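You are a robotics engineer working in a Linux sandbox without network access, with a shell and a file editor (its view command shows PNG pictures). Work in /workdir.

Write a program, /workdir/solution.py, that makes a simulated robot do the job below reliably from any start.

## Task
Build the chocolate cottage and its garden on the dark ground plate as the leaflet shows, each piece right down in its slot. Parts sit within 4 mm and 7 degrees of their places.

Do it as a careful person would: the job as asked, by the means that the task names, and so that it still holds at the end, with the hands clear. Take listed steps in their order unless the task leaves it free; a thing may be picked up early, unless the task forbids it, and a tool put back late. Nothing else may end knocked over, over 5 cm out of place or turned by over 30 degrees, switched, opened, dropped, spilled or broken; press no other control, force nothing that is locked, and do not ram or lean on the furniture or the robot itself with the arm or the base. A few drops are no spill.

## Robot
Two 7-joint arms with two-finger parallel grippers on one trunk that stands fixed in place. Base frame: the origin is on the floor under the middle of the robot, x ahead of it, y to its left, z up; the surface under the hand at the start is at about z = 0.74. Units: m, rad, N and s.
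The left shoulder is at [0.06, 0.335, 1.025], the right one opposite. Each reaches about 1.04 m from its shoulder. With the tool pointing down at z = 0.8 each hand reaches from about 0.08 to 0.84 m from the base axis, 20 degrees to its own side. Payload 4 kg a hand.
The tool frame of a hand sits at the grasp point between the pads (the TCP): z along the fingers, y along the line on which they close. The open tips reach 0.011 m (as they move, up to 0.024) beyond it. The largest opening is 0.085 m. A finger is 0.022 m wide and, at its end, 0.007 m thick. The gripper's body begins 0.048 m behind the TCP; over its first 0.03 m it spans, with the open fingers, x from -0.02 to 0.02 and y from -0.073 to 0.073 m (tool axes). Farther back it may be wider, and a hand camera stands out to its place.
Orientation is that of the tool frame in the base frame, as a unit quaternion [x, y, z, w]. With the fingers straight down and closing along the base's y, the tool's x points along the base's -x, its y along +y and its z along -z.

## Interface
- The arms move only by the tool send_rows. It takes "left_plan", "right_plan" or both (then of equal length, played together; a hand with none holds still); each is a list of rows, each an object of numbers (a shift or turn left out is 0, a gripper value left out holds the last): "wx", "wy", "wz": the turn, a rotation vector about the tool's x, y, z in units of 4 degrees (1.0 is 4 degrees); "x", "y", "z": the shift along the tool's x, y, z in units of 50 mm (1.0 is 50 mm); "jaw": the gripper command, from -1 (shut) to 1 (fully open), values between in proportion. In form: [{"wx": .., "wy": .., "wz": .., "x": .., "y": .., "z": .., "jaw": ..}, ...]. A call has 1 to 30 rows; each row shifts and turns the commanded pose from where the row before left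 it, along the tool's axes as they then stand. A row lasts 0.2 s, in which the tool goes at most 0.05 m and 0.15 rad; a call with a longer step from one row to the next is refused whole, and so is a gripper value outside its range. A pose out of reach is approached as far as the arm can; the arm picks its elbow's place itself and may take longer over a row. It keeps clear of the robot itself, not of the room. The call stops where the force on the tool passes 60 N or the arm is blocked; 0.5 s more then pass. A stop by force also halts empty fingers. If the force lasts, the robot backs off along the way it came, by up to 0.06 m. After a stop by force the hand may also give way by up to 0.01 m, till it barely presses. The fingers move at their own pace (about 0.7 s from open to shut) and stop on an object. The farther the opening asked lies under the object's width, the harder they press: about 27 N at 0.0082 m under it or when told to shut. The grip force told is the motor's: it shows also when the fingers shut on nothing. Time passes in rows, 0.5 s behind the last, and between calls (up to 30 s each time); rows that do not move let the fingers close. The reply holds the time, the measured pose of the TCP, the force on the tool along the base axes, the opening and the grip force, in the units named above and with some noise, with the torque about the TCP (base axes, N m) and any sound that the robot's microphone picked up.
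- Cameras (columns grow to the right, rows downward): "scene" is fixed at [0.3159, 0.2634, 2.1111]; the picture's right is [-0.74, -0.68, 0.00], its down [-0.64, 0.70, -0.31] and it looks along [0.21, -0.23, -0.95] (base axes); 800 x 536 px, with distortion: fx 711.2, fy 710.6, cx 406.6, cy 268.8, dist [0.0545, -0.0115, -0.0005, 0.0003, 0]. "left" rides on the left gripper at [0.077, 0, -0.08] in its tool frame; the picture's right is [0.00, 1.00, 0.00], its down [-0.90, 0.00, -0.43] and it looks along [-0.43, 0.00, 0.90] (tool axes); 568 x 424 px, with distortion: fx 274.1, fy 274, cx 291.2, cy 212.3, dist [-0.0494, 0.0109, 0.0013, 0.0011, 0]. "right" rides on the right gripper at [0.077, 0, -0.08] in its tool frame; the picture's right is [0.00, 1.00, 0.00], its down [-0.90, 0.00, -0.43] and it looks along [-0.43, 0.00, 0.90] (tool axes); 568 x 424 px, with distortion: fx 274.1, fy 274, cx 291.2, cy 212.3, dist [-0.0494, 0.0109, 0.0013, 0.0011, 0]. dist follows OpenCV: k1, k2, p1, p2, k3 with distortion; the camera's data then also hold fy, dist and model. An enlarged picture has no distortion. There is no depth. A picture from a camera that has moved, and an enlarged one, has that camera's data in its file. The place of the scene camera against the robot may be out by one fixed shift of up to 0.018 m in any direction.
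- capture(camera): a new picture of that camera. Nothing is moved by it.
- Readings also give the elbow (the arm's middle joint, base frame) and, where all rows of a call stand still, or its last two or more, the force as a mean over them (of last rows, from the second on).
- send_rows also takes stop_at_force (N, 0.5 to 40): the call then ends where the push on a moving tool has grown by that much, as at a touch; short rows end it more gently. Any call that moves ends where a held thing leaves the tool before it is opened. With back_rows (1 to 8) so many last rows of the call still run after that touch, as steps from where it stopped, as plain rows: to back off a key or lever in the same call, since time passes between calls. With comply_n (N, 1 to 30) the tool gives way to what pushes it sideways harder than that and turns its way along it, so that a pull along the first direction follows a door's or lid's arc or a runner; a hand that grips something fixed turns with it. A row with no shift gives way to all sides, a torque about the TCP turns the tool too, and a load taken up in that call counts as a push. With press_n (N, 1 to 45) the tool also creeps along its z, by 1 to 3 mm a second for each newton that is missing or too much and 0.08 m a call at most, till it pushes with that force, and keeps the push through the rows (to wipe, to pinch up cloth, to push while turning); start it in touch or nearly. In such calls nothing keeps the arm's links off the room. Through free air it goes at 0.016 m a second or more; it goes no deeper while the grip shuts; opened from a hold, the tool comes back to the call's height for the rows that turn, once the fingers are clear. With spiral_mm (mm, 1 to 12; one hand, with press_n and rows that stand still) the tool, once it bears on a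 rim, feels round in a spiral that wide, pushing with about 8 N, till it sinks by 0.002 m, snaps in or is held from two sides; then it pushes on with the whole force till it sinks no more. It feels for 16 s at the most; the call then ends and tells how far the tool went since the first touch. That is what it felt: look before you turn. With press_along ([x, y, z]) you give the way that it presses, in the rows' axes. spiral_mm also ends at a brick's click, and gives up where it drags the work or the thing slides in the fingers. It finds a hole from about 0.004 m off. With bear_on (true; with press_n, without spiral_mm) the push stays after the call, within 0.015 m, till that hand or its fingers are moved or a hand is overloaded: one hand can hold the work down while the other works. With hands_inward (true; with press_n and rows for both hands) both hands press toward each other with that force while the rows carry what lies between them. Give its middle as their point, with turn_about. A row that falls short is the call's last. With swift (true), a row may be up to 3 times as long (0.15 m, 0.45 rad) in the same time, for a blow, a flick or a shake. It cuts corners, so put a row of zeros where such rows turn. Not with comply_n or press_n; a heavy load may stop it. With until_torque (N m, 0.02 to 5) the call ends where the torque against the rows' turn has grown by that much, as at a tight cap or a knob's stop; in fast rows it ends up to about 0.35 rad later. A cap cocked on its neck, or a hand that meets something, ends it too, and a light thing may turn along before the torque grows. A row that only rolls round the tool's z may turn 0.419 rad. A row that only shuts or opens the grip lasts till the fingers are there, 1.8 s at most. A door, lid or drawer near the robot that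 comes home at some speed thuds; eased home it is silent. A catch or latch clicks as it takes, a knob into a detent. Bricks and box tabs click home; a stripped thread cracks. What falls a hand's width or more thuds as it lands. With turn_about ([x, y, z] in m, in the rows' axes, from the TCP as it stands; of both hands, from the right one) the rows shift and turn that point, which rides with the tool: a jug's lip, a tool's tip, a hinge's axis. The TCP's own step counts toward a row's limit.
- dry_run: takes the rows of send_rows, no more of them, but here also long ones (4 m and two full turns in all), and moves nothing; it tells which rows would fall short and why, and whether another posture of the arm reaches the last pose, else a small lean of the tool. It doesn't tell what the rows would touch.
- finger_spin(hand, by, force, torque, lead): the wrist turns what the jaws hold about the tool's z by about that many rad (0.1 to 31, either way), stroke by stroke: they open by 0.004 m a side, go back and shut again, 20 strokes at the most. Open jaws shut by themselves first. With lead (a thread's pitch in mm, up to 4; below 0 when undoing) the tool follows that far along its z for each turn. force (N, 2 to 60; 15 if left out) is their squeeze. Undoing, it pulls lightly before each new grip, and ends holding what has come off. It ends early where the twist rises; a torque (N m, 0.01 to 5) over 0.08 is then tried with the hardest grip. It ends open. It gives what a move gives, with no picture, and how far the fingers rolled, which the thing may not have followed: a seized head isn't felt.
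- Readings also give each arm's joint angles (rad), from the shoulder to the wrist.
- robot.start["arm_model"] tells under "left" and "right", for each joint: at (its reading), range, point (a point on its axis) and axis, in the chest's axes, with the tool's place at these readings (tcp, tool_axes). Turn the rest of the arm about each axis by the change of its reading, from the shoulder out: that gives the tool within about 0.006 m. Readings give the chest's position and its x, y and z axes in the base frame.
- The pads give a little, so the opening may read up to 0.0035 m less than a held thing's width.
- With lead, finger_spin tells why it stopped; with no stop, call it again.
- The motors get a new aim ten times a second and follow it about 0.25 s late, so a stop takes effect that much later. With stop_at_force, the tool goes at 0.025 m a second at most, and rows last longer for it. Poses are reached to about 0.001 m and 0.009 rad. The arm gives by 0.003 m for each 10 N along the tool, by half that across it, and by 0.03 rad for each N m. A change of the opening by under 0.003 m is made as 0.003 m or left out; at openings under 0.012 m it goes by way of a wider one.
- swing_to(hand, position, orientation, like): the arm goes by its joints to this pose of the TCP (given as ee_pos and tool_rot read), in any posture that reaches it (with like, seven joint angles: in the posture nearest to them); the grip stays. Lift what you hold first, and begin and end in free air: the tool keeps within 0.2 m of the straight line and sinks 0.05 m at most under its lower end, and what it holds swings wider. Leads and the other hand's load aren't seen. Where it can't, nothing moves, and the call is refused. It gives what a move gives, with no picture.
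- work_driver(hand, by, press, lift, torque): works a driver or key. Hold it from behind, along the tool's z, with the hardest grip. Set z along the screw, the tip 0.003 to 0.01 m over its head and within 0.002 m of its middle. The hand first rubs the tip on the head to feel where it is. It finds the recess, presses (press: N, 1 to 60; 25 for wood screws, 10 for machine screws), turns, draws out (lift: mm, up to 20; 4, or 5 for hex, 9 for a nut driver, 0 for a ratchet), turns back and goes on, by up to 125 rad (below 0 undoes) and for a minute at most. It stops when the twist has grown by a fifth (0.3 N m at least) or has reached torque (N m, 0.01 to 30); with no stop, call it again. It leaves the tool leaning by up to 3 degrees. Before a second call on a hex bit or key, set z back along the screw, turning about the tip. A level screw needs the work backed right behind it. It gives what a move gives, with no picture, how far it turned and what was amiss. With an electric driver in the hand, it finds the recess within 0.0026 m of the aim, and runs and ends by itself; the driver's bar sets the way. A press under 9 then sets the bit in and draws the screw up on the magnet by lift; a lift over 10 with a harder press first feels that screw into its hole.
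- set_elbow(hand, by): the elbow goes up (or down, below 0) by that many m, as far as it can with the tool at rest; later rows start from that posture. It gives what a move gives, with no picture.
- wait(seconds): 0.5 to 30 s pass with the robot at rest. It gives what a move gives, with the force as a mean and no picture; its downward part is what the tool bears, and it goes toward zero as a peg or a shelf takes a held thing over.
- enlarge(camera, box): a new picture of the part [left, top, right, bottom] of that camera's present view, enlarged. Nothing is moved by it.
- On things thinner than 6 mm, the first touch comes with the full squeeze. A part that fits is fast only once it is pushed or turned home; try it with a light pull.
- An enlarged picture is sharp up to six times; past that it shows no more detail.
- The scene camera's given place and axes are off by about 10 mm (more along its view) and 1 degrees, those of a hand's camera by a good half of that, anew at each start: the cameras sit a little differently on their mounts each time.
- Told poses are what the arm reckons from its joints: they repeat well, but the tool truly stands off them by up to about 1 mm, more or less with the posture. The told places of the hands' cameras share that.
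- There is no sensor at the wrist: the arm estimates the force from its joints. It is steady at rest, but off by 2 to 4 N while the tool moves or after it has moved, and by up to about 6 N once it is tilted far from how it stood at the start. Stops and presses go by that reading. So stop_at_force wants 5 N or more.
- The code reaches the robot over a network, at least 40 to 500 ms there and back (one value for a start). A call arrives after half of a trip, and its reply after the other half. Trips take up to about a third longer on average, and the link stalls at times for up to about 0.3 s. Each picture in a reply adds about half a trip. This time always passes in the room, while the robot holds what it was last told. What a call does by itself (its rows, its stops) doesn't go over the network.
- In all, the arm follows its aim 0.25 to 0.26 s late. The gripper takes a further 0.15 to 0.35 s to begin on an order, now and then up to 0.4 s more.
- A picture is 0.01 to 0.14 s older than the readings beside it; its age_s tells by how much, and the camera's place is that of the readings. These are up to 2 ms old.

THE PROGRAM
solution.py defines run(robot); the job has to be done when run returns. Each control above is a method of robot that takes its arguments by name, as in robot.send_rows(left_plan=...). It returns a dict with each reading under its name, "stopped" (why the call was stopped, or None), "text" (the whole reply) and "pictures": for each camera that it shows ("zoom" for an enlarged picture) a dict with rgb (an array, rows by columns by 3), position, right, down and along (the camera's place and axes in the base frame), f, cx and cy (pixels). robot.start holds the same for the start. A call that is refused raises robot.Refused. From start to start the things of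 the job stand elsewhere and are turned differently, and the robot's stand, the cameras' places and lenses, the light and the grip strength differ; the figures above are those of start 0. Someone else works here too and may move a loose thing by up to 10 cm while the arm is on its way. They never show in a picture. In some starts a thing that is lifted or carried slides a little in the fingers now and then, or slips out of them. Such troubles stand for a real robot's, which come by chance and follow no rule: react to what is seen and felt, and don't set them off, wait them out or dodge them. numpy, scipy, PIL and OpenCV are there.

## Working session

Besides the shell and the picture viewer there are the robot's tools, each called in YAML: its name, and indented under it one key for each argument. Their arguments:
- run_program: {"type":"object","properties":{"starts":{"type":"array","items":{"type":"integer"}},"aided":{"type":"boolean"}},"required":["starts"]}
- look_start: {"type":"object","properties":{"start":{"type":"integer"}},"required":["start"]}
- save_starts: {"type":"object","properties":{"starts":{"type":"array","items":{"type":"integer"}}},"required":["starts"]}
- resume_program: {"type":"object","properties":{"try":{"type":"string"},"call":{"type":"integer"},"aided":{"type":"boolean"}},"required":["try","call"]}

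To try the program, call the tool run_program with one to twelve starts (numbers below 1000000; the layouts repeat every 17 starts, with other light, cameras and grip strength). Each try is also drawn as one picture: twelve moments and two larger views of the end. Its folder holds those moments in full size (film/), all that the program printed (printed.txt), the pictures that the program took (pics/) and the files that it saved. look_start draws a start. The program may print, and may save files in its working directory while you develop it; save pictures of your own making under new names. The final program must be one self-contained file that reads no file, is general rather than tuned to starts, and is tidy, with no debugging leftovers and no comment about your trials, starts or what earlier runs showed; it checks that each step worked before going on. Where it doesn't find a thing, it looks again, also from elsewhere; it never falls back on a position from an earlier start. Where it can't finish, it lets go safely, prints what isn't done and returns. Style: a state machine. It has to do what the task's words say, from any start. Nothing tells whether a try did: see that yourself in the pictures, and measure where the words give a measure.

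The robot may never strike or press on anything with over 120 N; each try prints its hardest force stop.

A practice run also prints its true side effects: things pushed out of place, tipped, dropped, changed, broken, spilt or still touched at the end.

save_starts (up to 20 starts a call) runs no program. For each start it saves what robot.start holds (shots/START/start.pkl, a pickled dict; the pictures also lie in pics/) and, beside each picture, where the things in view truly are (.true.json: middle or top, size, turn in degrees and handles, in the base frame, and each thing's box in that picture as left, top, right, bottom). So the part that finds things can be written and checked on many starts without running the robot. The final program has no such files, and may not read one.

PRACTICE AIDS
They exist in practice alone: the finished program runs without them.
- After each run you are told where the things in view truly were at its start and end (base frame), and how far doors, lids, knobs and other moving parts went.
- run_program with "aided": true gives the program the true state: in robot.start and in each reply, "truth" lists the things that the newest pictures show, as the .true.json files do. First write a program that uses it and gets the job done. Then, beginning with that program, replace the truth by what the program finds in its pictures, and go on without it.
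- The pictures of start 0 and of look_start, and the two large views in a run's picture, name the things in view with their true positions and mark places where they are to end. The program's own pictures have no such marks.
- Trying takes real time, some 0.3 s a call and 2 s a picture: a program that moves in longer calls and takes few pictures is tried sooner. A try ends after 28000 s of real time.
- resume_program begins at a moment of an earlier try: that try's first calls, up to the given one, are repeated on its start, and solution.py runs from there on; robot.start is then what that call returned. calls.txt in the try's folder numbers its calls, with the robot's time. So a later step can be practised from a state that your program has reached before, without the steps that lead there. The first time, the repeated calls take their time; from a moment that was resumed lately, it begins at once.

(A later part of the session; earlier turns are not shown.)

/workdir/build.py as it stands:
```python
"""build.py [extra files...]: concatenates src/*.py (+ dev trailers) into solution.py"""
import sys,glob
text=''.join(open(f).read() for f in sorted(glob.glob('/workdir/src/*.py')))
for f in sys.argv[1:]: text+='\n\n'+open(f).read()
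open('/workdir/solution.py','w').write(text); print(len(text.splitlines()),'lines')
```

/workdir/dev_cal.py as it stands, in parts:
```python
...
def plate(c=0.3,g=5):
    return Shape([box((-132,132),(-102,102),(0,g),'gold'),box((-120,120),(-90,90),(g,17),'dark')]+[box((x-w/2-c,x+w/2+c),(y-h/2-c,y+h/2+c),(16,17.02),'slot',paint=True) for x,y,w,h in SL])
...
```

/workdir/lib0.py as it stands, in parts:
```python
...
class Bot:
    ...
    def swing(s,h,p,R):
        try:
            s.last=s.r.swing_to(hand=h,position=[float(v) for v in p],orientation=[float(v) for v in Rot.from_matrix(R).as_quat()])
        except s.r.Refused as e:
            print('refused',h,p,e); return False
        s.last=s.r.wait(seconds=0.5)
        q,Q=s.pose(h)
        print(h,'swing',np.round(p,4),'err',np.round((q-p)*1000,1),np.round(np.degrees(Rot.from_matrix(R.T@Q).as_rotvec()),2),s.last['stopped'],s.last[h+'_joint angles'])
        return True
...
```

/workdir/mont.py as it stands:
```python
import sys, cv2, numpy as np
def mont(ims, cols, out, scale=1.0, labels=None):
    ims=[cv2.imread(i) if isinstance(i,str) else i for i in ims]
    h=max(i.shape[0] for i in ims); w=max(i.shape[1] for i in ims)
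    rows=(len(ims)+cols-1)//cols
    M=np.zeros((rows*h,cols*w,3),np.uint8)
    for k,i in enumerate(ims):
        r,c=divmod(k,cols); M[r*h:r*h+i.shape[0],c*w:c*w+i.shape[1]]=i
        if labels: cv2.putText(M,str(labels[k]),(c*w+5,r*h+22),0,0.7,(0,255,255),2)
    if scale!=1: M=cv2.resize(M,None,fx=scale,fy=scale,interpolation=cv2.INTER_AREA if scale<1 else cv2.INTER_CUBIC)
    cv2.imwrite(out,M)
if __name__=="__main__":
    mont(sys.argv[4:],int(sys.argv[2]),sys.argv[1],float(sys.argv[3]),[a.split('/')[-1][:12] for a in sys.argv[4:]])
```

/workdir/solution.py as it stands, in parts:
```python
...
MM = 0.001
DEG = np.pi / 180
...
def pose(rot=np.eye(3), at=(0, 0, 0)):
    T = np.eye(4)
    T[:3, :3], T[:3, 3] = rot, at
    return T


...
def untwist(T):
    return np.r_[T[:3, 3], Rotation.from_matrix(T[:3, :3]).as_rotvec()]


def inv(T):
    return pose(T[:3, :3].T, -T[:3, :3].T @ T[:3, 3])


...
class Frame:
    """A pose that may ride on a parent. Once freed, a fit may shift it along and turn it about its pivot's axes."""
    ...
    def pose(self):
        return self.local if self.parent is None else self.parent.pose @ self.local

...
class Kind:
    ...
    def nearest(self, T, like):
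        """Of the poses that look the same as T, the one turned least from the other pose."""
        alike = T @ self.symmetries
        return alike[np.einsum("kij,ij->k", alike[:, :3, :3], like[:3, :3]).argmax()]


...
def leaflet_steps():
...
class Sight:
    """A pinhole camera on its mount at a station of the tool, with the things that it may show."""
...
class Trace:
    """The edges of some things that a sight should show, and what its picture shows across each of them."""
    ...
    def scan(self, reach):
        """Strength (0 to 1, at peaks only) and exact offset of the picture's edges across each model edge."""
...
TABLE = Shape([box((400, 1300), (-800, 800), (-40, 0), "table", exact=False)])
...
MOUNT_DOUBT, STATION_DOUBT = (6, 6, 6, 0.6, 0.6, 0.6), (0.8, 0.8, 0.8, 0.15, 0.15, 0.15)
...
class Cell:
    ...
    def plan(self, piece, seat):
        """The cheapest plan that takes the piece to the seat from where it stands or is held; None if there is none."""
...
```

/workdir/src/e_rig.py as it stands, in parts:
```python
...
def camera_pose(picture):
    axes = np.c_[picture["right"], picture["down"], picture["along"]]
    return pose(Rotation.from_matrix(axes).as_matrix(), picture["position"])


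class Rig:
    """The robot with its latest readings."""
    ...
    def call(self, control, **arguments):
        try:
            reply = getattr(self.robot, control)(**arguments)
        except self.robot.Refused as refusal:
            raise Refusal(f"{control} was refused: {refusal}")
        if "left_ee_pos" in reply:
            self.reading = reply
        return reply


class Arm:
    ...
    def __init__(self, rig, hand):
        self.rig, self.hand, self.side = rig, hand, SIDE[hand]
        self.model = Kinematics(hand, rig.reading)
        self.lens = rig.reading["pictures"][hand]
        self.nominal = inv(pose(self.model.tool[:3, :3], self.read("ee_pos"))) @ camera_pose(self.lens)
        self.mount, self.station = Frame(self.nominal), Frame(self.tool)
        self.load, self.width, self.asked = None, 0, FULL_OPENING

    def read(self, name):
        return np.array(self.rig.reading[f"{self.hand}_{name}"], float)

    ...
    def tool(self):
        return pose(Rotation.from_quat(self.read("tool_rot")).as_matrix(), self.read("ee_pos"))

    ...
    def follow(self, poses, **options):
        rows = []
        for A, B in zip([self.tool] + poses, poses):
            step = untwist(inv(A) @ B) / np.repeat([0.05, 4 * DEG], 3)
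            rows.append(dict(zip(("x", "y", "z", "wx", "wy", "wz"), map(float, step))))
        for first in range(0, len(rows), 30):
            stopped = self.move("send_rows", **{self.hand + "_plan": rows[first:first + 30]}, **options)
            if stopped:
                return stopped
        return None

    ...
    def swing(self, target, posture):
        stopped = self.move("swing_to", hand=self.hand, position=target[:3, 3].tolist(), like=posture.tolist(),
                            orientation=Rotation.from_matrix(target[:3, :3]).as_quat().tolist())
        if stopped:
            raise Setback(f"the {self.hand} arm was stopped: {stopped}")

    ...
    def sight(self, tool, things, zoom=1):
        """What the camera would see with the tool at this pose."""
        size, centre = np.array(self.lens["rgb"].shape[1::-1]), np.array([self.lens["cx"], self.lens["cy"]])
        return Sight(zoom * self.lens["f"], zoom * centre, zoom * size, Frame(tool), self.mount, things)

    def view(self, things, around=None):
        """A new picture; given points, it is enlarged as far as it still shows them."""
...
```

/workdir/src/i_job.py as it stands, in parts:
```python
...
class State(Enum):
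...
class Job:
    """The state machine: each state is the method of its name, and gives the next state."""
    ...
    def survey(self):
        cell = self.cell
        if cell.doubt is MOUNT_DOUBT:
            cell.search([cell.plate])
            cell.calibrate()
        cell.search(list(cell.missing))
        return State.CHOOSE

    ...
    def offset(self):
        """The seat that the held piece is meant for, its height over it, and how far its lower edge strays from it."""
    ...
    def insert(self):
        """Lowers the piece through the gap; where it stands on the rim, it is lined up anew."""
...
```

```bash
cd /workdir && python3 - <<'E'
p='/workdir/src/e_rig.py'; s=open(p).read()
s=s.replace('''        self.lens = rig.reading["pictures"][hand]
        self.nominal = inv(pose(self.model.tool[:3, :3], self.read("ee_pos"))) @ camera_pose(self.lens)
''','''        first = rig.reading["pictures"][hand]
        self.lens = first["f"], np.array([first["cx"], first["cy"]]), np.array(first["rgb"].shape[1::-1])
        self.nominal = inv(pose(self.model.tool[:3, :3], self.read("ee_pos"))) @ camera_pose(first)
''')
s=s.replace('''        size, centre = np.array(self.lens["rgb"].shape[1::-1]), np.array([self.lens["cx"], self.lens["cy"]])
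        return Sight(zoom * self.lens["f"], zoom * centre, zoom * size, Frame(tool), self.mount, things)
''','''        return Sight(*(zoom * v for v in self.lens), Frame(tool), self.mount, things)
''')
open(p,'w').write(s)
p='/workdir/src/i_job.py'; s=open(p).read()
s=s.replace("cell.doubt is MOUNT_DOUBT","cell.doubt == MOUNT_DOUBT")
open(p,'w').write(s)
E
cat > dev_log.py <<'E'
# ---- development trailer: logs, state pickles
import pickle, time, io, base64, traceback, os
np.set_printoptions(precision=2, suppress=True, linewidth=200)
_KINDS = {k.name: k for k in list(globals().values()) if isinstance(k, Kind)}
_SHAPES = {**{k.name: k.shape for k in _KINDS.values()}, "table": TABLE}
_STEPS = leaflet_steps()
_D = dict(calls=0, pics=0, states=0, replies=[], robot=None, out=None, t=0.0, save=True)
STOP_AT, RESUME = None, None


def log(*a):
    line_ = " ".join(str(v) for v in a)
    if _D["out"]:
        _D["out"].write(line_ + "\n"); _D["out"].flush()
    else:
        print(line_)


class _Pk(pickle.Pickler):
    def persistent_id(self, o):
        if isinstance(o, Kind): return ("kind", o.name)
        if isinstance(o, Step): return ("step", o.name)
        if isinstance(o, State): return ("state", o.name)
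        if isinstance(o, Shape): return ("shape", [n for n, s in _SHAPES.items() if s is o][0])
        if isinstance(o, type) and o.__name__ in globals() and globals()[o.__name__] is o and o.__module__ == Job.__module__: return ("class", o.__name__)
        if o is _D["robot"]: return ("robot", 0)
        if isinstance(o, np.ndarray) and o.ndim == 3 and o.size > 100000: return ("none", 0)


class _Un(pickle.Unpickler):
    def persistent_load(self, p):
        k, n = p
        return dict(kind=lambda: _KINDS[n], shape=lambda: _SHAPES[n], robot=lambda: _D["robot"], none=lambda: None, state=lambda: State[n],
                    step=lambda: [s for s in _STEPS if s.name == n][0], **{"class": lambda: globals()[n]})[k]()


def _dumps(o):
    f = io.BytesIO(); _Pk(f).dump(o); return f.getvalue()


def _loads(b):
    return _Un(io.BytesIO(b)).load()


_call = Rig.call
def _logged_call(self, control, **a):
    try:
        r = _call(self, control, **a)
    except Refusal as e:
        log("   REFUSED", str(e)[:230]); _D["replies"].append((control, str(e))); raise
    _D["calls"] += 1
    slim = {k: v for k, v in r.items() if k != "pictures"}
    slim["pictures"] = {c: {**{k: v for k, v in p.items() if k != "rgb"}, "index": _D["pics"]} for c, p in r.get("pictures", {}).items()}
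    _D["pics"] += len(slim["pictures"]); _D["replies"].append((control, slim)); _D["t"] = r.get("time_s", _D["t"])
    if "truth" in r and r["truth"]: _D["truth"] = r["truth"]
    if control in ("send_rows", "swing_to"):
        h = a.get("hand") or ("left" if "left_plan" in a else "right"); rows = a.get(h + "_plan", [])
        snd = [l for l in r["text"].splitlines() if "sound" in l.lower() or "heard" in l.lower()]
        log(f"   {_D['calls']} {control[:5]} {h[0]} n{len(rows)}", "jaw" if rows and "jaw" in rows[0] else "", np.array(r[h + "_ee_pos"]) * 1000, "F", np.round(r[h + "_force"]), "open", round(r[h + "_opening"] * 1000, 1),
            r[h + "_gripper_force"], "t", round(_D["t"]), ("STOP " + str(r["stopped"])[:150]) if r["stopped"] else "", *snd,
            ("dq %.2f" % np.abs(np.array(r[h + "_joint angles"]) - a["like"]).max()) if "like" in a else "")
    return r
Rig.call = _logged_call

_agreement = agreement
def agreement(views, traced):
    r = _agreement(views, traced)
    log(f"      agree {traced[0].kind.name} {r[0]:.2f} n{r[1]} pic{_D['pics']}", *[np.round(v.station.change / np.repeat([MM, DEG], 3), 1) for v in views if len(traced) > 1 or not traced[0].kind.pinches])
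    if "hook" in _D: _D["hook"](views, traced, r)
    return r

_measure = Job.measure
def _logged_measure(self, wide=False):
    _measure(self, wide)
    seat, h, stray = self.offset(); p = self.plan.piece; u = np.repeat([MM, DEG], 3)
    log(f"    MEASURE h {h / MM:.1f} stray {stray / MM:.2f} off", untwist(inv(seat) @ p.pose) / u, "inhand", untwist(p.local @ self.plan.place.grip) / u, "plate", untwist(self.cell.plate.pose)[[0, 1, 5]] / u[[0, 1, 5]])
Job.measure = _logged_measure


def _pose_text(t):
    T = t.pose
    return f"{t.kind.name} {np.round(t.middle * 1000, 1)} yaw {np.degrees(np.arctan2(T[1, 0], T[0, 0])):.1f} tilt {np.degrees(np.arccos(np.clip(T[2, 2], -1, 1))):.1f}"


def _wrap(state):
    name = state.name.lower(); method = getattr(Job, name)
    def wrapped(self):
        _D["states"] += 1; n = _D["states"]; t0 = time.process_time()
        if _D["save"]:
            open(f"s{n:03d}.pkl", "wb").write(_dumps((self, {k: _D[k] for k in ("calls", "pics", "states")}, len(_D["replies"]))))
        log(f"== {n} {state.name} [{self.step.name if self.todo else ''}] call {_D['calls']} t {_D['t']:.0f} cpu {t0:.0f}")
        if STOP_AT and STOP_AT(self): return State.DONE
        try:
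            nxt = method(self)
        except Setback as e:
            log("  SETBACK", e); raise
        finally:
            if _D["save"]: pickle.dump(_D["replies"], open("replies.pkl", "wb"))
        if state is State.SURVEY:
            for t in self.cell.things:
                if t.parent is None: log("   ", _pose_text(t))
            log("    level", self.cell.level, *[untwist(inv(a.nominal) @ a.mount.local) / np.repeat([MM, DEG], 3) for a in self.cell.arms.values()])
        if state is State.CHOOSE and nxt in (State.LOCATE, State.CARRY, State.HAND_OVER):
            p = self.plan; d = lambda w: "-" if w is None else "w%.0f tilt %.0f back %.0f rise %.0f" % (w.width / MM, np.degrees(np.arccos(-(w.part @ w.grip)[2, 2])), w.back / MM, w.rise / MM)
            log(f"    PLAN {p.cost:.1f} {p.picker.hand} {d(p.pick)} -> {p.placer.hand} {d(p.place)} cpu {time.process_time() - t0:.1f}")
        if state in (State.LOCATE, State.CHECK):
            p = self.plan.piece; log("    AT", _pose_text(p))
            if state is State.CHECK:
                st = [s for s, q in self.placed.items() if q is p][0]
                log("    SEAT", st.name, untwist(inv(p.kind.nearest(self.cell.plate.pose @ st.seat, p.pose)) @ p.pose) / np.repeat([MM, DEG], 3))
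            for t in _D.get("truth", []):
                if np.linalg.norm(np.array(t["centre"]) - p.middle) < 0.012: log("    TRUE", t["name"], np.array(t["centre"]) * 1000, t["yaw"], t["tilt"])
        return nxt
    setattr(Job, name, wrapped)
for _s in State:
    if _s is not State.DONE: _wrap(_s)


def run(robot):
    _D["robot"], _D["out"] = robot, open("log.txt", "w")
    if RESUME:
        job, d, _ = _loads(base64.b64decode(RESUME)); _D.update(calls=d["calls"], states=d["states"] - 1)
        if "left_ee_pos" in robot.start: job.cell.rig.reading = robot.start
    else:
        job = Job(robot); job.steps = _STEPS
    try:
        job.run()
    except Exception:
        log(traceback.format_exc()); print(traceback.format_exc()[-900:])
    print("END t", _D["t"], "calls", _D["calls"], "pics", _D["pics"], "cpu", round(time.process_time()))
E
cat > replay.py <<'E'
"""replay.py RUN STATE [count]: re-runs states offline on the recorded replies; overlays go to v/o*.png"""
import sys,glob,pickle,os
sys.path.insert(0,'/workdir')
exec(''.join(open(f).read() for f in sorted(glob.glob('/workdir/src/*.py')))+open('/workdir/dev_log.py').read())
from mont import mont
def overlay(view,traced,gain=1.5):
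    im=np.clip(view.rgb*gain,0,255).astype(np.uint8)[...,::-1].copy()
    tr=Trace(view,traced)
    if len(tr.points):
        s,o=tr.scan(5); ok=(s*(np.abs(o)<(1.2+0.35*tr.per_mm)[:,None])).max(1)>0.3
        for p,k,m in zip(tr.pixels,ok,tr.marked): cv2.circle(im,tuple(np.rint(p*8).astype(int)),8,((0,255,0) if k else (0,0,255)) if m else (255,200,0),-1,cv2.LINE_AA,3)
    return im
class Replay:
    class Refused(Exception): pass
    def __init__(self,run,at):
        self.replies=pickle.load(open(run+'/replies.pkl','rb')); self.at=at
        self.files=[f for f in sorted(glob.glob(run+'/pics/*.png'),key=lambda f:int(os.path.basename(f).split('_')[0])) if not os.path.basename(f).startswith('000')]
    def picture(self,p):
        p=dict(p); p['rgb']=cv2.imread(self.files[p['index']])[...,::-1].copy(); return p
    def __getattr__(self,control):
        def f(**a):
            pic=control in('capture','enlarge')
            while (self.replies[self.at][0] in('capture','enlarge'))!=pic:
                if not pic: return self.last()
                self.at+=1
            c,r=self.replies[self.at]; self.at+=1
            if isinstance(r,str): raise self.Refused(r)
            r=dict(r); ps=[self.picture(p) for p in r['pictures'].values()]
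            r['pictures']={n:p for p in ps for n in('zoom','left','right')} if False else ({('zoom' if control=='enlarge' else a['camera']):ps[0]} if ps else {})
            return r
        return f
    def last(self):
        return [r for c,r in self.replies[:self.at] if not isinstance(r,str) and 'left_ee_pos' in r][-1]
def load(run,n):
    run=glob.glob(f'/workdir/runs/{run}')[0]; R=Replay(run,0); _D['robot']=R; _D['save']=False
    job,d,at=_loads(open(f'{run}/s{n:03d}.pkl','rb').read()); R.at=at; _D.update(d); _D['states']-=1
    return job,R
IMS=[]
def hook(views,traced,r):
    for v in views: IMS.append((overlay(v,traced),f'{traced[0].kind.name[:12]} {r[0]:.2f}'))
if __name__=='__main__':
    job,R=load(sys.argv[1],int(sys.argv[2])); _D['hook']=hook
    try:
        for _ in range(int(sys.argv[3]) if len(sys.argv)>3 else 1): job.state=getattr(job,job.state.name.lower())()
    except (Setback,IndexError) as e: print('ENDED',repr(e))
    for f in glob.glob('/workdir/v/o*.png'): os.remove(f)
    for k in range(0,len(IMS),4): mont([i for i,_ in IMS[k:k+4]],2,f'/workdir/v/o{k//4}.png',1,[l for _,l in IMS[k:k+4]])
    print(len(IMS),'overlays')
E
echo 'STOP_AT = lambda job: job.state is State.HAND_OVER or len(job.placed) >= 1' > /tmp/stop.py
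echo 'STOP_AT = lambda job: len(job.placed) >= 2 or job.setbacks>1' > /tmp/stop.py
python3 build.py dev_log.py /tmp/stop.py && python3 - <<'E'
import sys,pickle,time
sys.path.insert(0,'/workdir')
import solution as S
class R:
    start=pickle.load(open('/workdir/shots/0/start.pkl','rb'))
    class Refused(Exception): pass
S._D['robot']=R
j=S.Job(R); j.steps=S._STEPS; b=S._dumps(j); print(len(b)); j2=S._loads(b); print(j2.cell.arms['left'].model.resting,j2.cell.arms['right'].model.resting)
E
```

```text
2023 lines
21459
[-1.22  0.61 -1.61  1.78  0.62  1.42  2.64] [-1.22  0.61 -1.61  1.78  0.62  1.42  2.64]
```

run_program:
  starts: [0,1,3]
  aided: true

```text
start 0: the program ran to its end; ended at 392 s after 125 calls; force stops 0; side effects: none; picture: runs/009_start0/film.png
truly, at the start (base frame, m): chocolate ground plate middle [0.722, -0.071, 0.748], turned -95.0 degrees; chocolate gable middle [0.709, 0.341, 0.792], turned -82.0 degrees; chocolate gable middle [0.66, 0.334, 0.792], turned -82.0 degrees; chocolate side wall middle [0.61, 0.327, 0.775], turned -82.0 degrees; chocolate side wall middle [0.561, 0.32, 0.775], turned -82.0 degrees; pink chocolate door middle [0.578, 0.201, 0.77], turned -82.0 degrees; chocolate chimney middle [0.711, 0.22, 0.799], turned -82.0 degrees; toadstool stalk middle [0.642, 0.21, 0.76], turned -82.0 degrees; lower tree half middle [0.662, -0.295, 0.787], turned -98.0 degrees; upper tree half middle [0.65, -0.384, 0.794], turned -98.0 degrees; chocolate fence middle [0.613, -0.288, 0.762], turned -98.0 degrees; chocolate fence middle [0.6, -0.377, 0.762], turned -98.0 degrees; chocolate fence middle [0.563, -0.281, 0.762], turned -98.0 degrees; chocolate roof middle [0.789, -0.274, 0.749], turned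 -93.0 degrees; chocolate roof middle [0.832, -0.379, 0.749], turned -111.0 degrees; wafer roll middle [0.726, -0.507, 0.745], turned -119.0 degrees
truly, at the end (base frame, m): chocolate ground plate middle [0.722, -0.071, 0.748], turned -95.0 degrees; chocolate gable middle [0.709, 0.341, 0.792], turned -82.0 degrees; chocolate gable middle [0.66, 0.334, 0.792], turned -82.0 degrees; chocolate side wall middle [0.61, 0.327, 0.775], turned -82.0 degrees; chocolate side wall middle [0.561, 0.32, 0.775], turned -82.0 degrees; pink chocolate door middle [0.578, 0.201, 0.77], turned -82.0 degrees; chocolate chimney middle [0.711, 0.22, 0.799], turned -82.0 degrees; toadstool stalk middle [0.642, 0.21, 0.76], turned -82.0 degrees; lower tree half middle [0.662, -0.295, 0.787], turned -98.0 degrees; upper tree half middle [0.65, -0.384, 0.794], turned -98.0 degrees; chocolate fence middle [0.613, -0.288, 0.762], turned -98.0 degrees; chocolate fence middle [0.6, -0.377, 0.762], turned -98.0 degrees; chocolate fence middle [0.563, -0.281, 0.762], turned -98.0 degrees; chocolate roof middle [0.789, -0.274, 0.749], turned -93.0 degrees; chocolate roof middle [0.832, -0.379, 0.749], turned -111.0 degrees; wafer roll middle [0.726, -0.507, 0.745], turned -119.0 degrees
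Setback in SURVEY: not found: garden rack, wafer roll, chimney top
Setback in SURVEY: not found: chimney top
END t 392.0 calls 125 pics 84 cpu 20

start 1: the program ran to its end; ended at 392 s after 110 calls; force stops 0; side effects: none; picture: runs/009_start1/film.png
truly, at the start (base frame, m): chocolate ground plate middle [0.705, -0.03, 0.748], turned -64.0 degrees; chocolate gable middle [0.7, 0.329, 0.792], turned -93.0 degrees; chocolate gable middle [0.65, 0.331, 0.792], turned -93.0 degrees; chocolate side wall middle [0.6, 0.334, 0.775], turned -93.0 degrees; chocolate side wall middle [0.55, 0.337, 0.775], turned -93.0 degrees; pink chocolate door middle [0.543, 0.217, 0.77], turned -93.0 degrees; chocolate chimney middle [0.678, 0.21, 0.799], turned -93.0 degrees; toadstool stalk middle [0.608, 0.214, 0.76], turned -93.0 degrees; lower tree half middle [0.677, -0.336, 0.787], turned -97.0 degrees; upper tree half middle [0.665, -0.426, 0.794], turned -97.0 degrees; chocolate fence middle [0.627, -0.33, 0.762], turned -97.0 degrees; chocolate fence middle [0.616, -0.419, 0.762], turned -97.0 degrees; chocolate fence middle [0.578, -0.324, 0.762], turned -97.0 degrees; chocolate roof middle [0.83, -0.28, 0.749], turned -86.0 degrees; chocolate roof middle [0.87, -0.384, 0.749], turned -97.0 degrees; wafer roll middle [0.785, -0.482, 0.745], turned -90.0 degrees
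truly, at the end (base frame, m): chocolate ground plate middle [0.705, -0.03, 0.748], turned -64.0 degrees; chocolate gable middle [0.7, 0.329, 0.792], turned -93.0 degrees; chocolate gable middle [0.65, 0.331, 0.792], turned -93.0 degrees; chocolate side wall middle [0.6, 0.334, 0.775], turned -93.0 degrees; chocolate side wall middle [0.55, 0.337, 0.775], turned -93.0 degrees; pink chocolate door middle [0.543, 0.217, 0.77], turned -93.0 degrees; chocolate chimney middle [0.678, 0.21, 0.799], turned -93.0 degrees; toadstool stalk middle [0.608, 0.214, 0.76], turned -93.0 degrees; lower tree half middle [0.677, -0.336, 0.787], turned -97.0 degrees; upper tree half middle [0.665, -0.426, 0.794], turned -97.0 degrees; chocolate fence middle [0.627, -0.33, 0.762], turned -97.0 degrees; chocolate fence middle [0.616, -0.419, 0.762], turned -97.0 degrees; chocolate fence middle [0.578, -0.324, 0.762], turned -97.0 degrees; chocolate roof middle [0.83, -0.28, 0.749], turned -86.0 degrees; chocolate roof middle [0.87, -0.384, 0.749], turned -97.0 degrees; wafer roll middle [0.785, -0.482, 0.745], turned -90.0 degrees
Setback in SURVEY: not found: chimney top
Setback in SURVEY: not found: chimney top
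END t 391.7 calls 110 pics 73 cpu 17

start 3: the program ran to its end; ended at 434 s after 125 calls; force stops 0; side effects: none; picture: runs/009_start3/film.png
truly, at the start (base frame, m): chocolate ground plate middle [0.733, -0.051, 0.748], turned -79.0 degrees; chocolate gable middle [0.687, 0.321, 0.792], turned -86.0 degrees; chocolate gable middle [0.637, 0.318, 0.792], turned -86.0 degrees; chocolate side wall middle [0.587, 0.314, 0.775], turned -86.0 degrees; chocolate side wall middle [0.537, 0.31, 0.775], turned -86.0 degrees; pink chocolate door middle [0.546, 0.191, 0.77], turned -86.0 degrees; chocolate chimney middle [0.681, 0.201, 0.799], turned -86.0 degrees; toadstool stalk middle [0.611, 0.195, 0.76], turned -86.0 degrees; lower tree half middle [0.65, -0.273, 0.787], turned -81.0 degrees; upper tree half middle [0.665, -0.362, 0.794], turned -81.0 degrees; chocolate fence middle [0.601, -0.281, 0.762], turned -81.0 degrees; chocolate fence middle [0.616, -0.37, 0.762], turned -81.0 degrees; chocolate fence middle [0.552, -0.289, 0.762], turned -81.0 degrees; chocolate roof middle [0.778, -0.278, 0.749], turned -100.0 degrees; chocolate roof middle [0.792, -0.383, 0.749], turned -92.0 degrees; wafer roll middle [0.692, -0.506, 0.745], turned -71.0 degrees
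truly, at the end (base frame, m): chocolate ground plate middle [0.733, -0.051, 0.748], turned -79.0 degrees; chocolate gable middle [0.687, 0.321, 0.792], turned -86.0 degrees; chocolate gable middle [0.637, 0.318, 0.792], turned -86.0 degrees; chocolate side wall middle [0.587, 0.314, 0.775], turned -86.0 degrees; chocolate side wall middle [0.537, 0.31, 0.775], turned -86.0 degrees; pink chocolate door middle [0.546, 0.191, 0.77], turned -86.0 degrees; chocolate chimney middle [0.681, 0.201, 0.799], turned -86.0 degrees; toadstool stalk middle [0.611, 0.195, 0.76], turned -86.0 degrees; lower tree half middle [0.65, -0.273, 0.787], turned -81.0 degrees; upper tree half middle [0.665, -0.362, 0.794], turned -81.0 degrees; chocolate fence middle [0.601, -0.281, 0.762], turned -81.0 degrees; chocolate fence middle [0.616, -0.37, 0.762], turned -81.0 degrees; chocolate fence middle [0.552, -0.289, 0.762], turned -81.0 degrees; chocolate roof middle [0.778, -0.278, 0.749], turned -100.0 degrees; chocolate roof middle [0.792, -0.383, 0.749], turned -92.0 degrees; wafer roll middle [0.692, -0.506, 0.745], turned -71.0 degrees
Setback in SURVEY: not found: chimney top
Setback in SURVEY: not found: chimney top
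END t 432.1 calls 125 pics 85 cpu 19
```

```bash
cd /workdir && cut -c1-170 runs/009_start0/log.txt | head -100
```

```text
== 1 SURVEY [back gable] call 0 t 0 cpu 1
   1 swing l n0  [629.6  26.2 985.8] F [-0.  1.  0.] open 85.3 0.1 t 3  dq 0.06
      agree ground plate 0.45 n325 pic2 [ 2.3  3.  -8.2  0.3 -0.2 -0.2]
      agree ground plate 0.99 n331 pic2 [ 2.   3.4 -8.9  0.3 -0.1 -0.2]
      agree ground plate 0.44 n327 pic2 [ 3.4  2.9 -8.4  0.3 -0.2 -0.1]
      agree ground plate 0.99 n331 pic2 [ 3.2  3.3 -9.1  0.3 -0.1 -0.1]
   4 swing l n0  [637.8 -56.8 915.6] F [0. 1. 0.] open 85.3 0.0 t 7  dq 0.03
      agree ground plate 1.00 n247 pic3 [ 1.2  2.1 -9.5  0.1 -0.  -0.2]
   6 send_ l n2  [596.6 -27.5 915.7] F [-0.  1.  0.] open 85.3 0.0 t 8  
   7 swing l n0  [692.6  37.9 898.7] F [-2.  0. -0.] open 85.3 0.0 t 23  dq 0.10
      agree ground plate 1.00 n231 pic4 [ 1.6  1.8 -9.1  0.1 -0.1 -0.2]
   9 swing r n0  [ 399.8 -400.  1019.9] F [ 1. -0.  1.] open 85.3 0.1 t 25  dq 0.00
   10 send_ l n3  [647.5  59.3 949.2] F [-0. -0.  1.] open 85.3 0.0 t 27  
   11 swing l n0  [580.  -87.7 948.8] F [ 0. -0. -0.] open 85.3 0.0 t 39  dq 0.03
   12 send_ l n3  [ 618.6 -119.   897.6] F [0. 0. 1.] open 85.3 0.0 t 41  
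      agree ground plate 1.00 n236 pic5 [ 0.8  2.1 -9.3  0.1 -0.1 -0.2]
   14 swing l n0  [ 399.8  399.7 1020.1] F [ 0.  0. -1.] open 85.3 0.1 t 46  dq 0.01
   15 swing r n0  [666.9 -80.7 927. ] F [-0. -1. -0.] open 85.3 0.2 t 51  dq 0.03
      agree ground plate 0.97 n271 pic6 [ 3.  -5.3  6.2  0.4 -0.9  0.3]
   17 swing r n0  [ 691.5 -181.3  897.4] F [-1.  2. -0.] open 85.3 0.0 t 65  dq 0.03
      agree ground plate 0.99 n233 pic7 [ 2.4 -5.3  6.5  0.3 -0.8  0.4]
   19 send_ r n3  [ 642.3 -193.2  947.8] F [-1.  1. -2.] open 85.3 0.1 t 67  
   20 send_ r n3  [ 593.4 -204.7  997.9] F [ 1.  2. -2.] open 85.3 0.2 t 68  
   21 swing r n0  [619.2 -23.1 898. ] F [-1.  0. -1.] open 85.3 0.0 t 78  dq 0.07
      agree ground plate 1.00 n260 pic8 [ 2.7 -5.7  5.7  0.3 -1.   0.3]
   23 swing r n0  [ 400.3 -399.6 1019.8] F [-0.  1. -0.] open 85.3 0.0 t 83  dq 0.01
   24 swing l n0  [627.7 329.6 977.1] F [-1. -1. -0.] open 85.3 0.1 t 87  dq 0.02
      agree house rack 0.29 n472 pic10 [-0.  -0.2  0.5 -0.   0.   0. ]
      agree house rack 0.79 n409 pic10 [-0.   0.5 -0.9 -0.1  0.1  0. ]
      agree house rack 0.29 n472 pic10 [ 0.  -0.2  0.5 -0.   0.   0. ]
      agree house rack 0.79 n407 pic10 [ 0.   0.5 -0.9 -0.1  0.1  0. ]
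      agree chimney top 0.40 n62 pic11
      agree chimney top 0.00 n0 pic12
      agree chimney top 0.00 n0 pic13
   30 swing r n0  [ 627.7 -329.4  992.9] F [-1. -0.  2.] open 85.3 0.1 t 95  dq 0.03
      agree garden rack 0.30 n334 pic15 [ 0.  -0.3  0.7  0.  -0.  -0. ]
      agree garden rack 0.63 n291 pic15 [ 0.   0.1 -0.2  0.   0.   0. ]
      agree garden rack 0.29 n334 pic15 [ 0.  -0.3  0.7  0.  -0.  -0. ]
      agree garden rack 0.63 n291 pic15 [ 0.   0.1 -0.2  0.   0.   0. ]
      agree roof 0.91 n135 pic16
      agree roof 0.72 n165 pic16
      agree roof 0.91 n135 pic16
      agree roof 0.73 n165 pic16
      agree roof 0.93 n151 pic17
      agree roof 0.61 n187 pic17
      agree roof 0.93 n151 pic17
      agree roof 0.61 n187 pic17
      agree wafer roll 0.54 n82 pic18
   36 swing l n0  [713.8 222.6 960.4] F [0. 0. 1.] open 85.3 0.1 t 115  dq 0.05
      agree toadstool hat 0.97 n36 pic20
      agree chimney top 0.54 n71 pic21
      agree chimney top 0.56 n55 pic22
      agree chimney top 0.38 n58 pic23
   42 swing r n0  [ 711.  -223.9  976.8] F [-0.  1. -1.] open 85.3 0.1 t 132  dq 0.03
      agree chimney top 0.37 n43 pic25
   45 swing l n0  [694.  441.5 960.5] F [ 0. -1.  0.] open 85.3 0.0 t 149  dq 0.04
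      agree chimney top 0.38 n63 pic27
      agree chimney top 0.00 n0 pic28
   49 swing r n0  [ 691.1 -440.1  977.4] F [ 0.  0. -0.] open 85.3 0.0 t 165  dq 0.06
      agree wafer roll 0.58 n84 pic30
   52 swing l n0  [584.1 126.9 985.4] F [ 1. -0. -1.] open 85.3 0.1 t 181  dq 0.03
      agree chimney top 0.38 n64 pic32
      agree chimney top 0.00 n0 pic33
      agree chimney top 0.00 n0 pic34
   57 swing r n0  [ 586.2 -123.7 1002.5] F [-0.  1.  0.] open 85.3 0.1 t 198  dq 0.03
   59 swing l n0  [573.8 484.7 985.5] F [-1. -0.  0.] open 85.3 0.1 t 214  dq 0.04
      agree chimney top 0.43 n56 pic37
      agree chimney top 0.00 n0 pic38
   63 swing r n0  [ 576.4 -485.5 1002.2] F [-1.  1. -0.] open 85.3 0.1 t 230  dq 0.04
      agree garden rack 0.29 n318 pic40 [ 0.  -0.1  0.5  0.  -0.1 -0. ]
      agree garden rack 0.68 n315 pic40 [ 0.  -0.1  0.3  0.1 -0.  -0. ]
      agree garden rack 0.29 n318 pic40 [ 0.  -0.1  0.5  0.  -0.1 -0. ]
      agree garden rack 0.68 n315 pic40 [ 0.  -0.   0.3  0.1 -0.  -0. ]
      agree wafer roll 0.66 n87 pic41
   67 swing l n0  [750.4 322.9 949.2] F [-2.  0.  1.] open 85.3 0.1 t 235  dq 0.06
      agree chimney top 0.54 n72 pic43
      agree chimney top 0.44 n62 pic44
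      agree chimney top 0.69 n58 pic45
   72 swing r n0  [ 745.9 -323.3  965.2] F [-2.  1. -0.] open 85.3 0.1 t 239  dq 0.07
      agree chimney top 0.22 n59 pic47
  SETBACK not found: garden rack, wafer roll, chimney top
== 2 RECOVER [back gable] call 74 t 239 cpu 14
== 3 CHOOSE [back gable] call 74 t 239 cpu 14
== 4 SURVEY [back gable] call 74 t 239 cpu 14
   75 swing r n0  [ 538.  -352.1  993.7] F [-0.  1.  1.] open 85.3 0.0 t 242  dq 0.02
      agree garden rack 0.40 n273 pic49 [ 0.  -0.2  0.4  0.1 -0.  -0. ]
      agree garden rack 0.74 n275 pic49 [ 0.   0.1 -0.1  0.   0.   0. ]
      agree garden rack 0.41 n273 pic49 [ 0.  -0.2  0.4  0.1 -0.  -0. ]
      agree garden rack 0.74 n275 pic49 [ 0.   0.1 -0.1  0.  -0.  -0. ]
      agree wafer roll 0.69 n99 pic50
      agree chimney top 0.29 n65 pic51
      agree chimney top 0.31 n62 pic52
   81 swing l n0  [ 510.3 -213.8  936.9] F [-0.  0. -0.] open 85.3 0.0 t 248  dq 0.03
      agree wafer roll 0.81 n52 pic54
      agree chimney top 0.48 n27 pic55
   85 swing l n0  [626.6 330.3 976.6] F [ 1. -1. -0.] open 85.3 0.1 t 252  dq 0.04
      agree chimney top 0.40 n62 pic57
      agree chimney top 0.00 n0 pic58
      agree chimney top 0.00 n0 pic59
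   90 swing r n0  [ 627.4 -329.1  992.8] F [-0. -1.  0.] open 85.3 0.1 t 255  dq 0.03
```

```bash
cd /workdir && python3 replay.py 009_start0 1 | grep -c agree; python3 - <<'E'
import sys; sys.argv=['x']
exec(open('/workdir/replay.py').read().split("if __name__")[0])
job,R=load('009_start0',1); out=[]
def hook(views,traced,r): out.append((_D['pics'],traced[0].kind.name,r,overlay(views[0],traced)))
_D['hook']=hook; _D['out']=open('/dev/null','w')
try: job.survey()
except Exception as e: print(repr(e))
sel=[]
for pic,name in ((10,'house rack'),(15,'garden rack'),(11,'chimney top'),(18,'wafer roll'),(21,'chimney top'),(45,'chimney top')):
    c=[o for o in out if o[0]==pic and o[1]==name]; sel.append(max(c,key=lambda o:o[2][0])[3][::-1,::-1])
mont(sel,3,'/workdir/v/a.png',1)
E
```

```text
52
Setback('not found: garden rack, wafer roll, chimney top')
```

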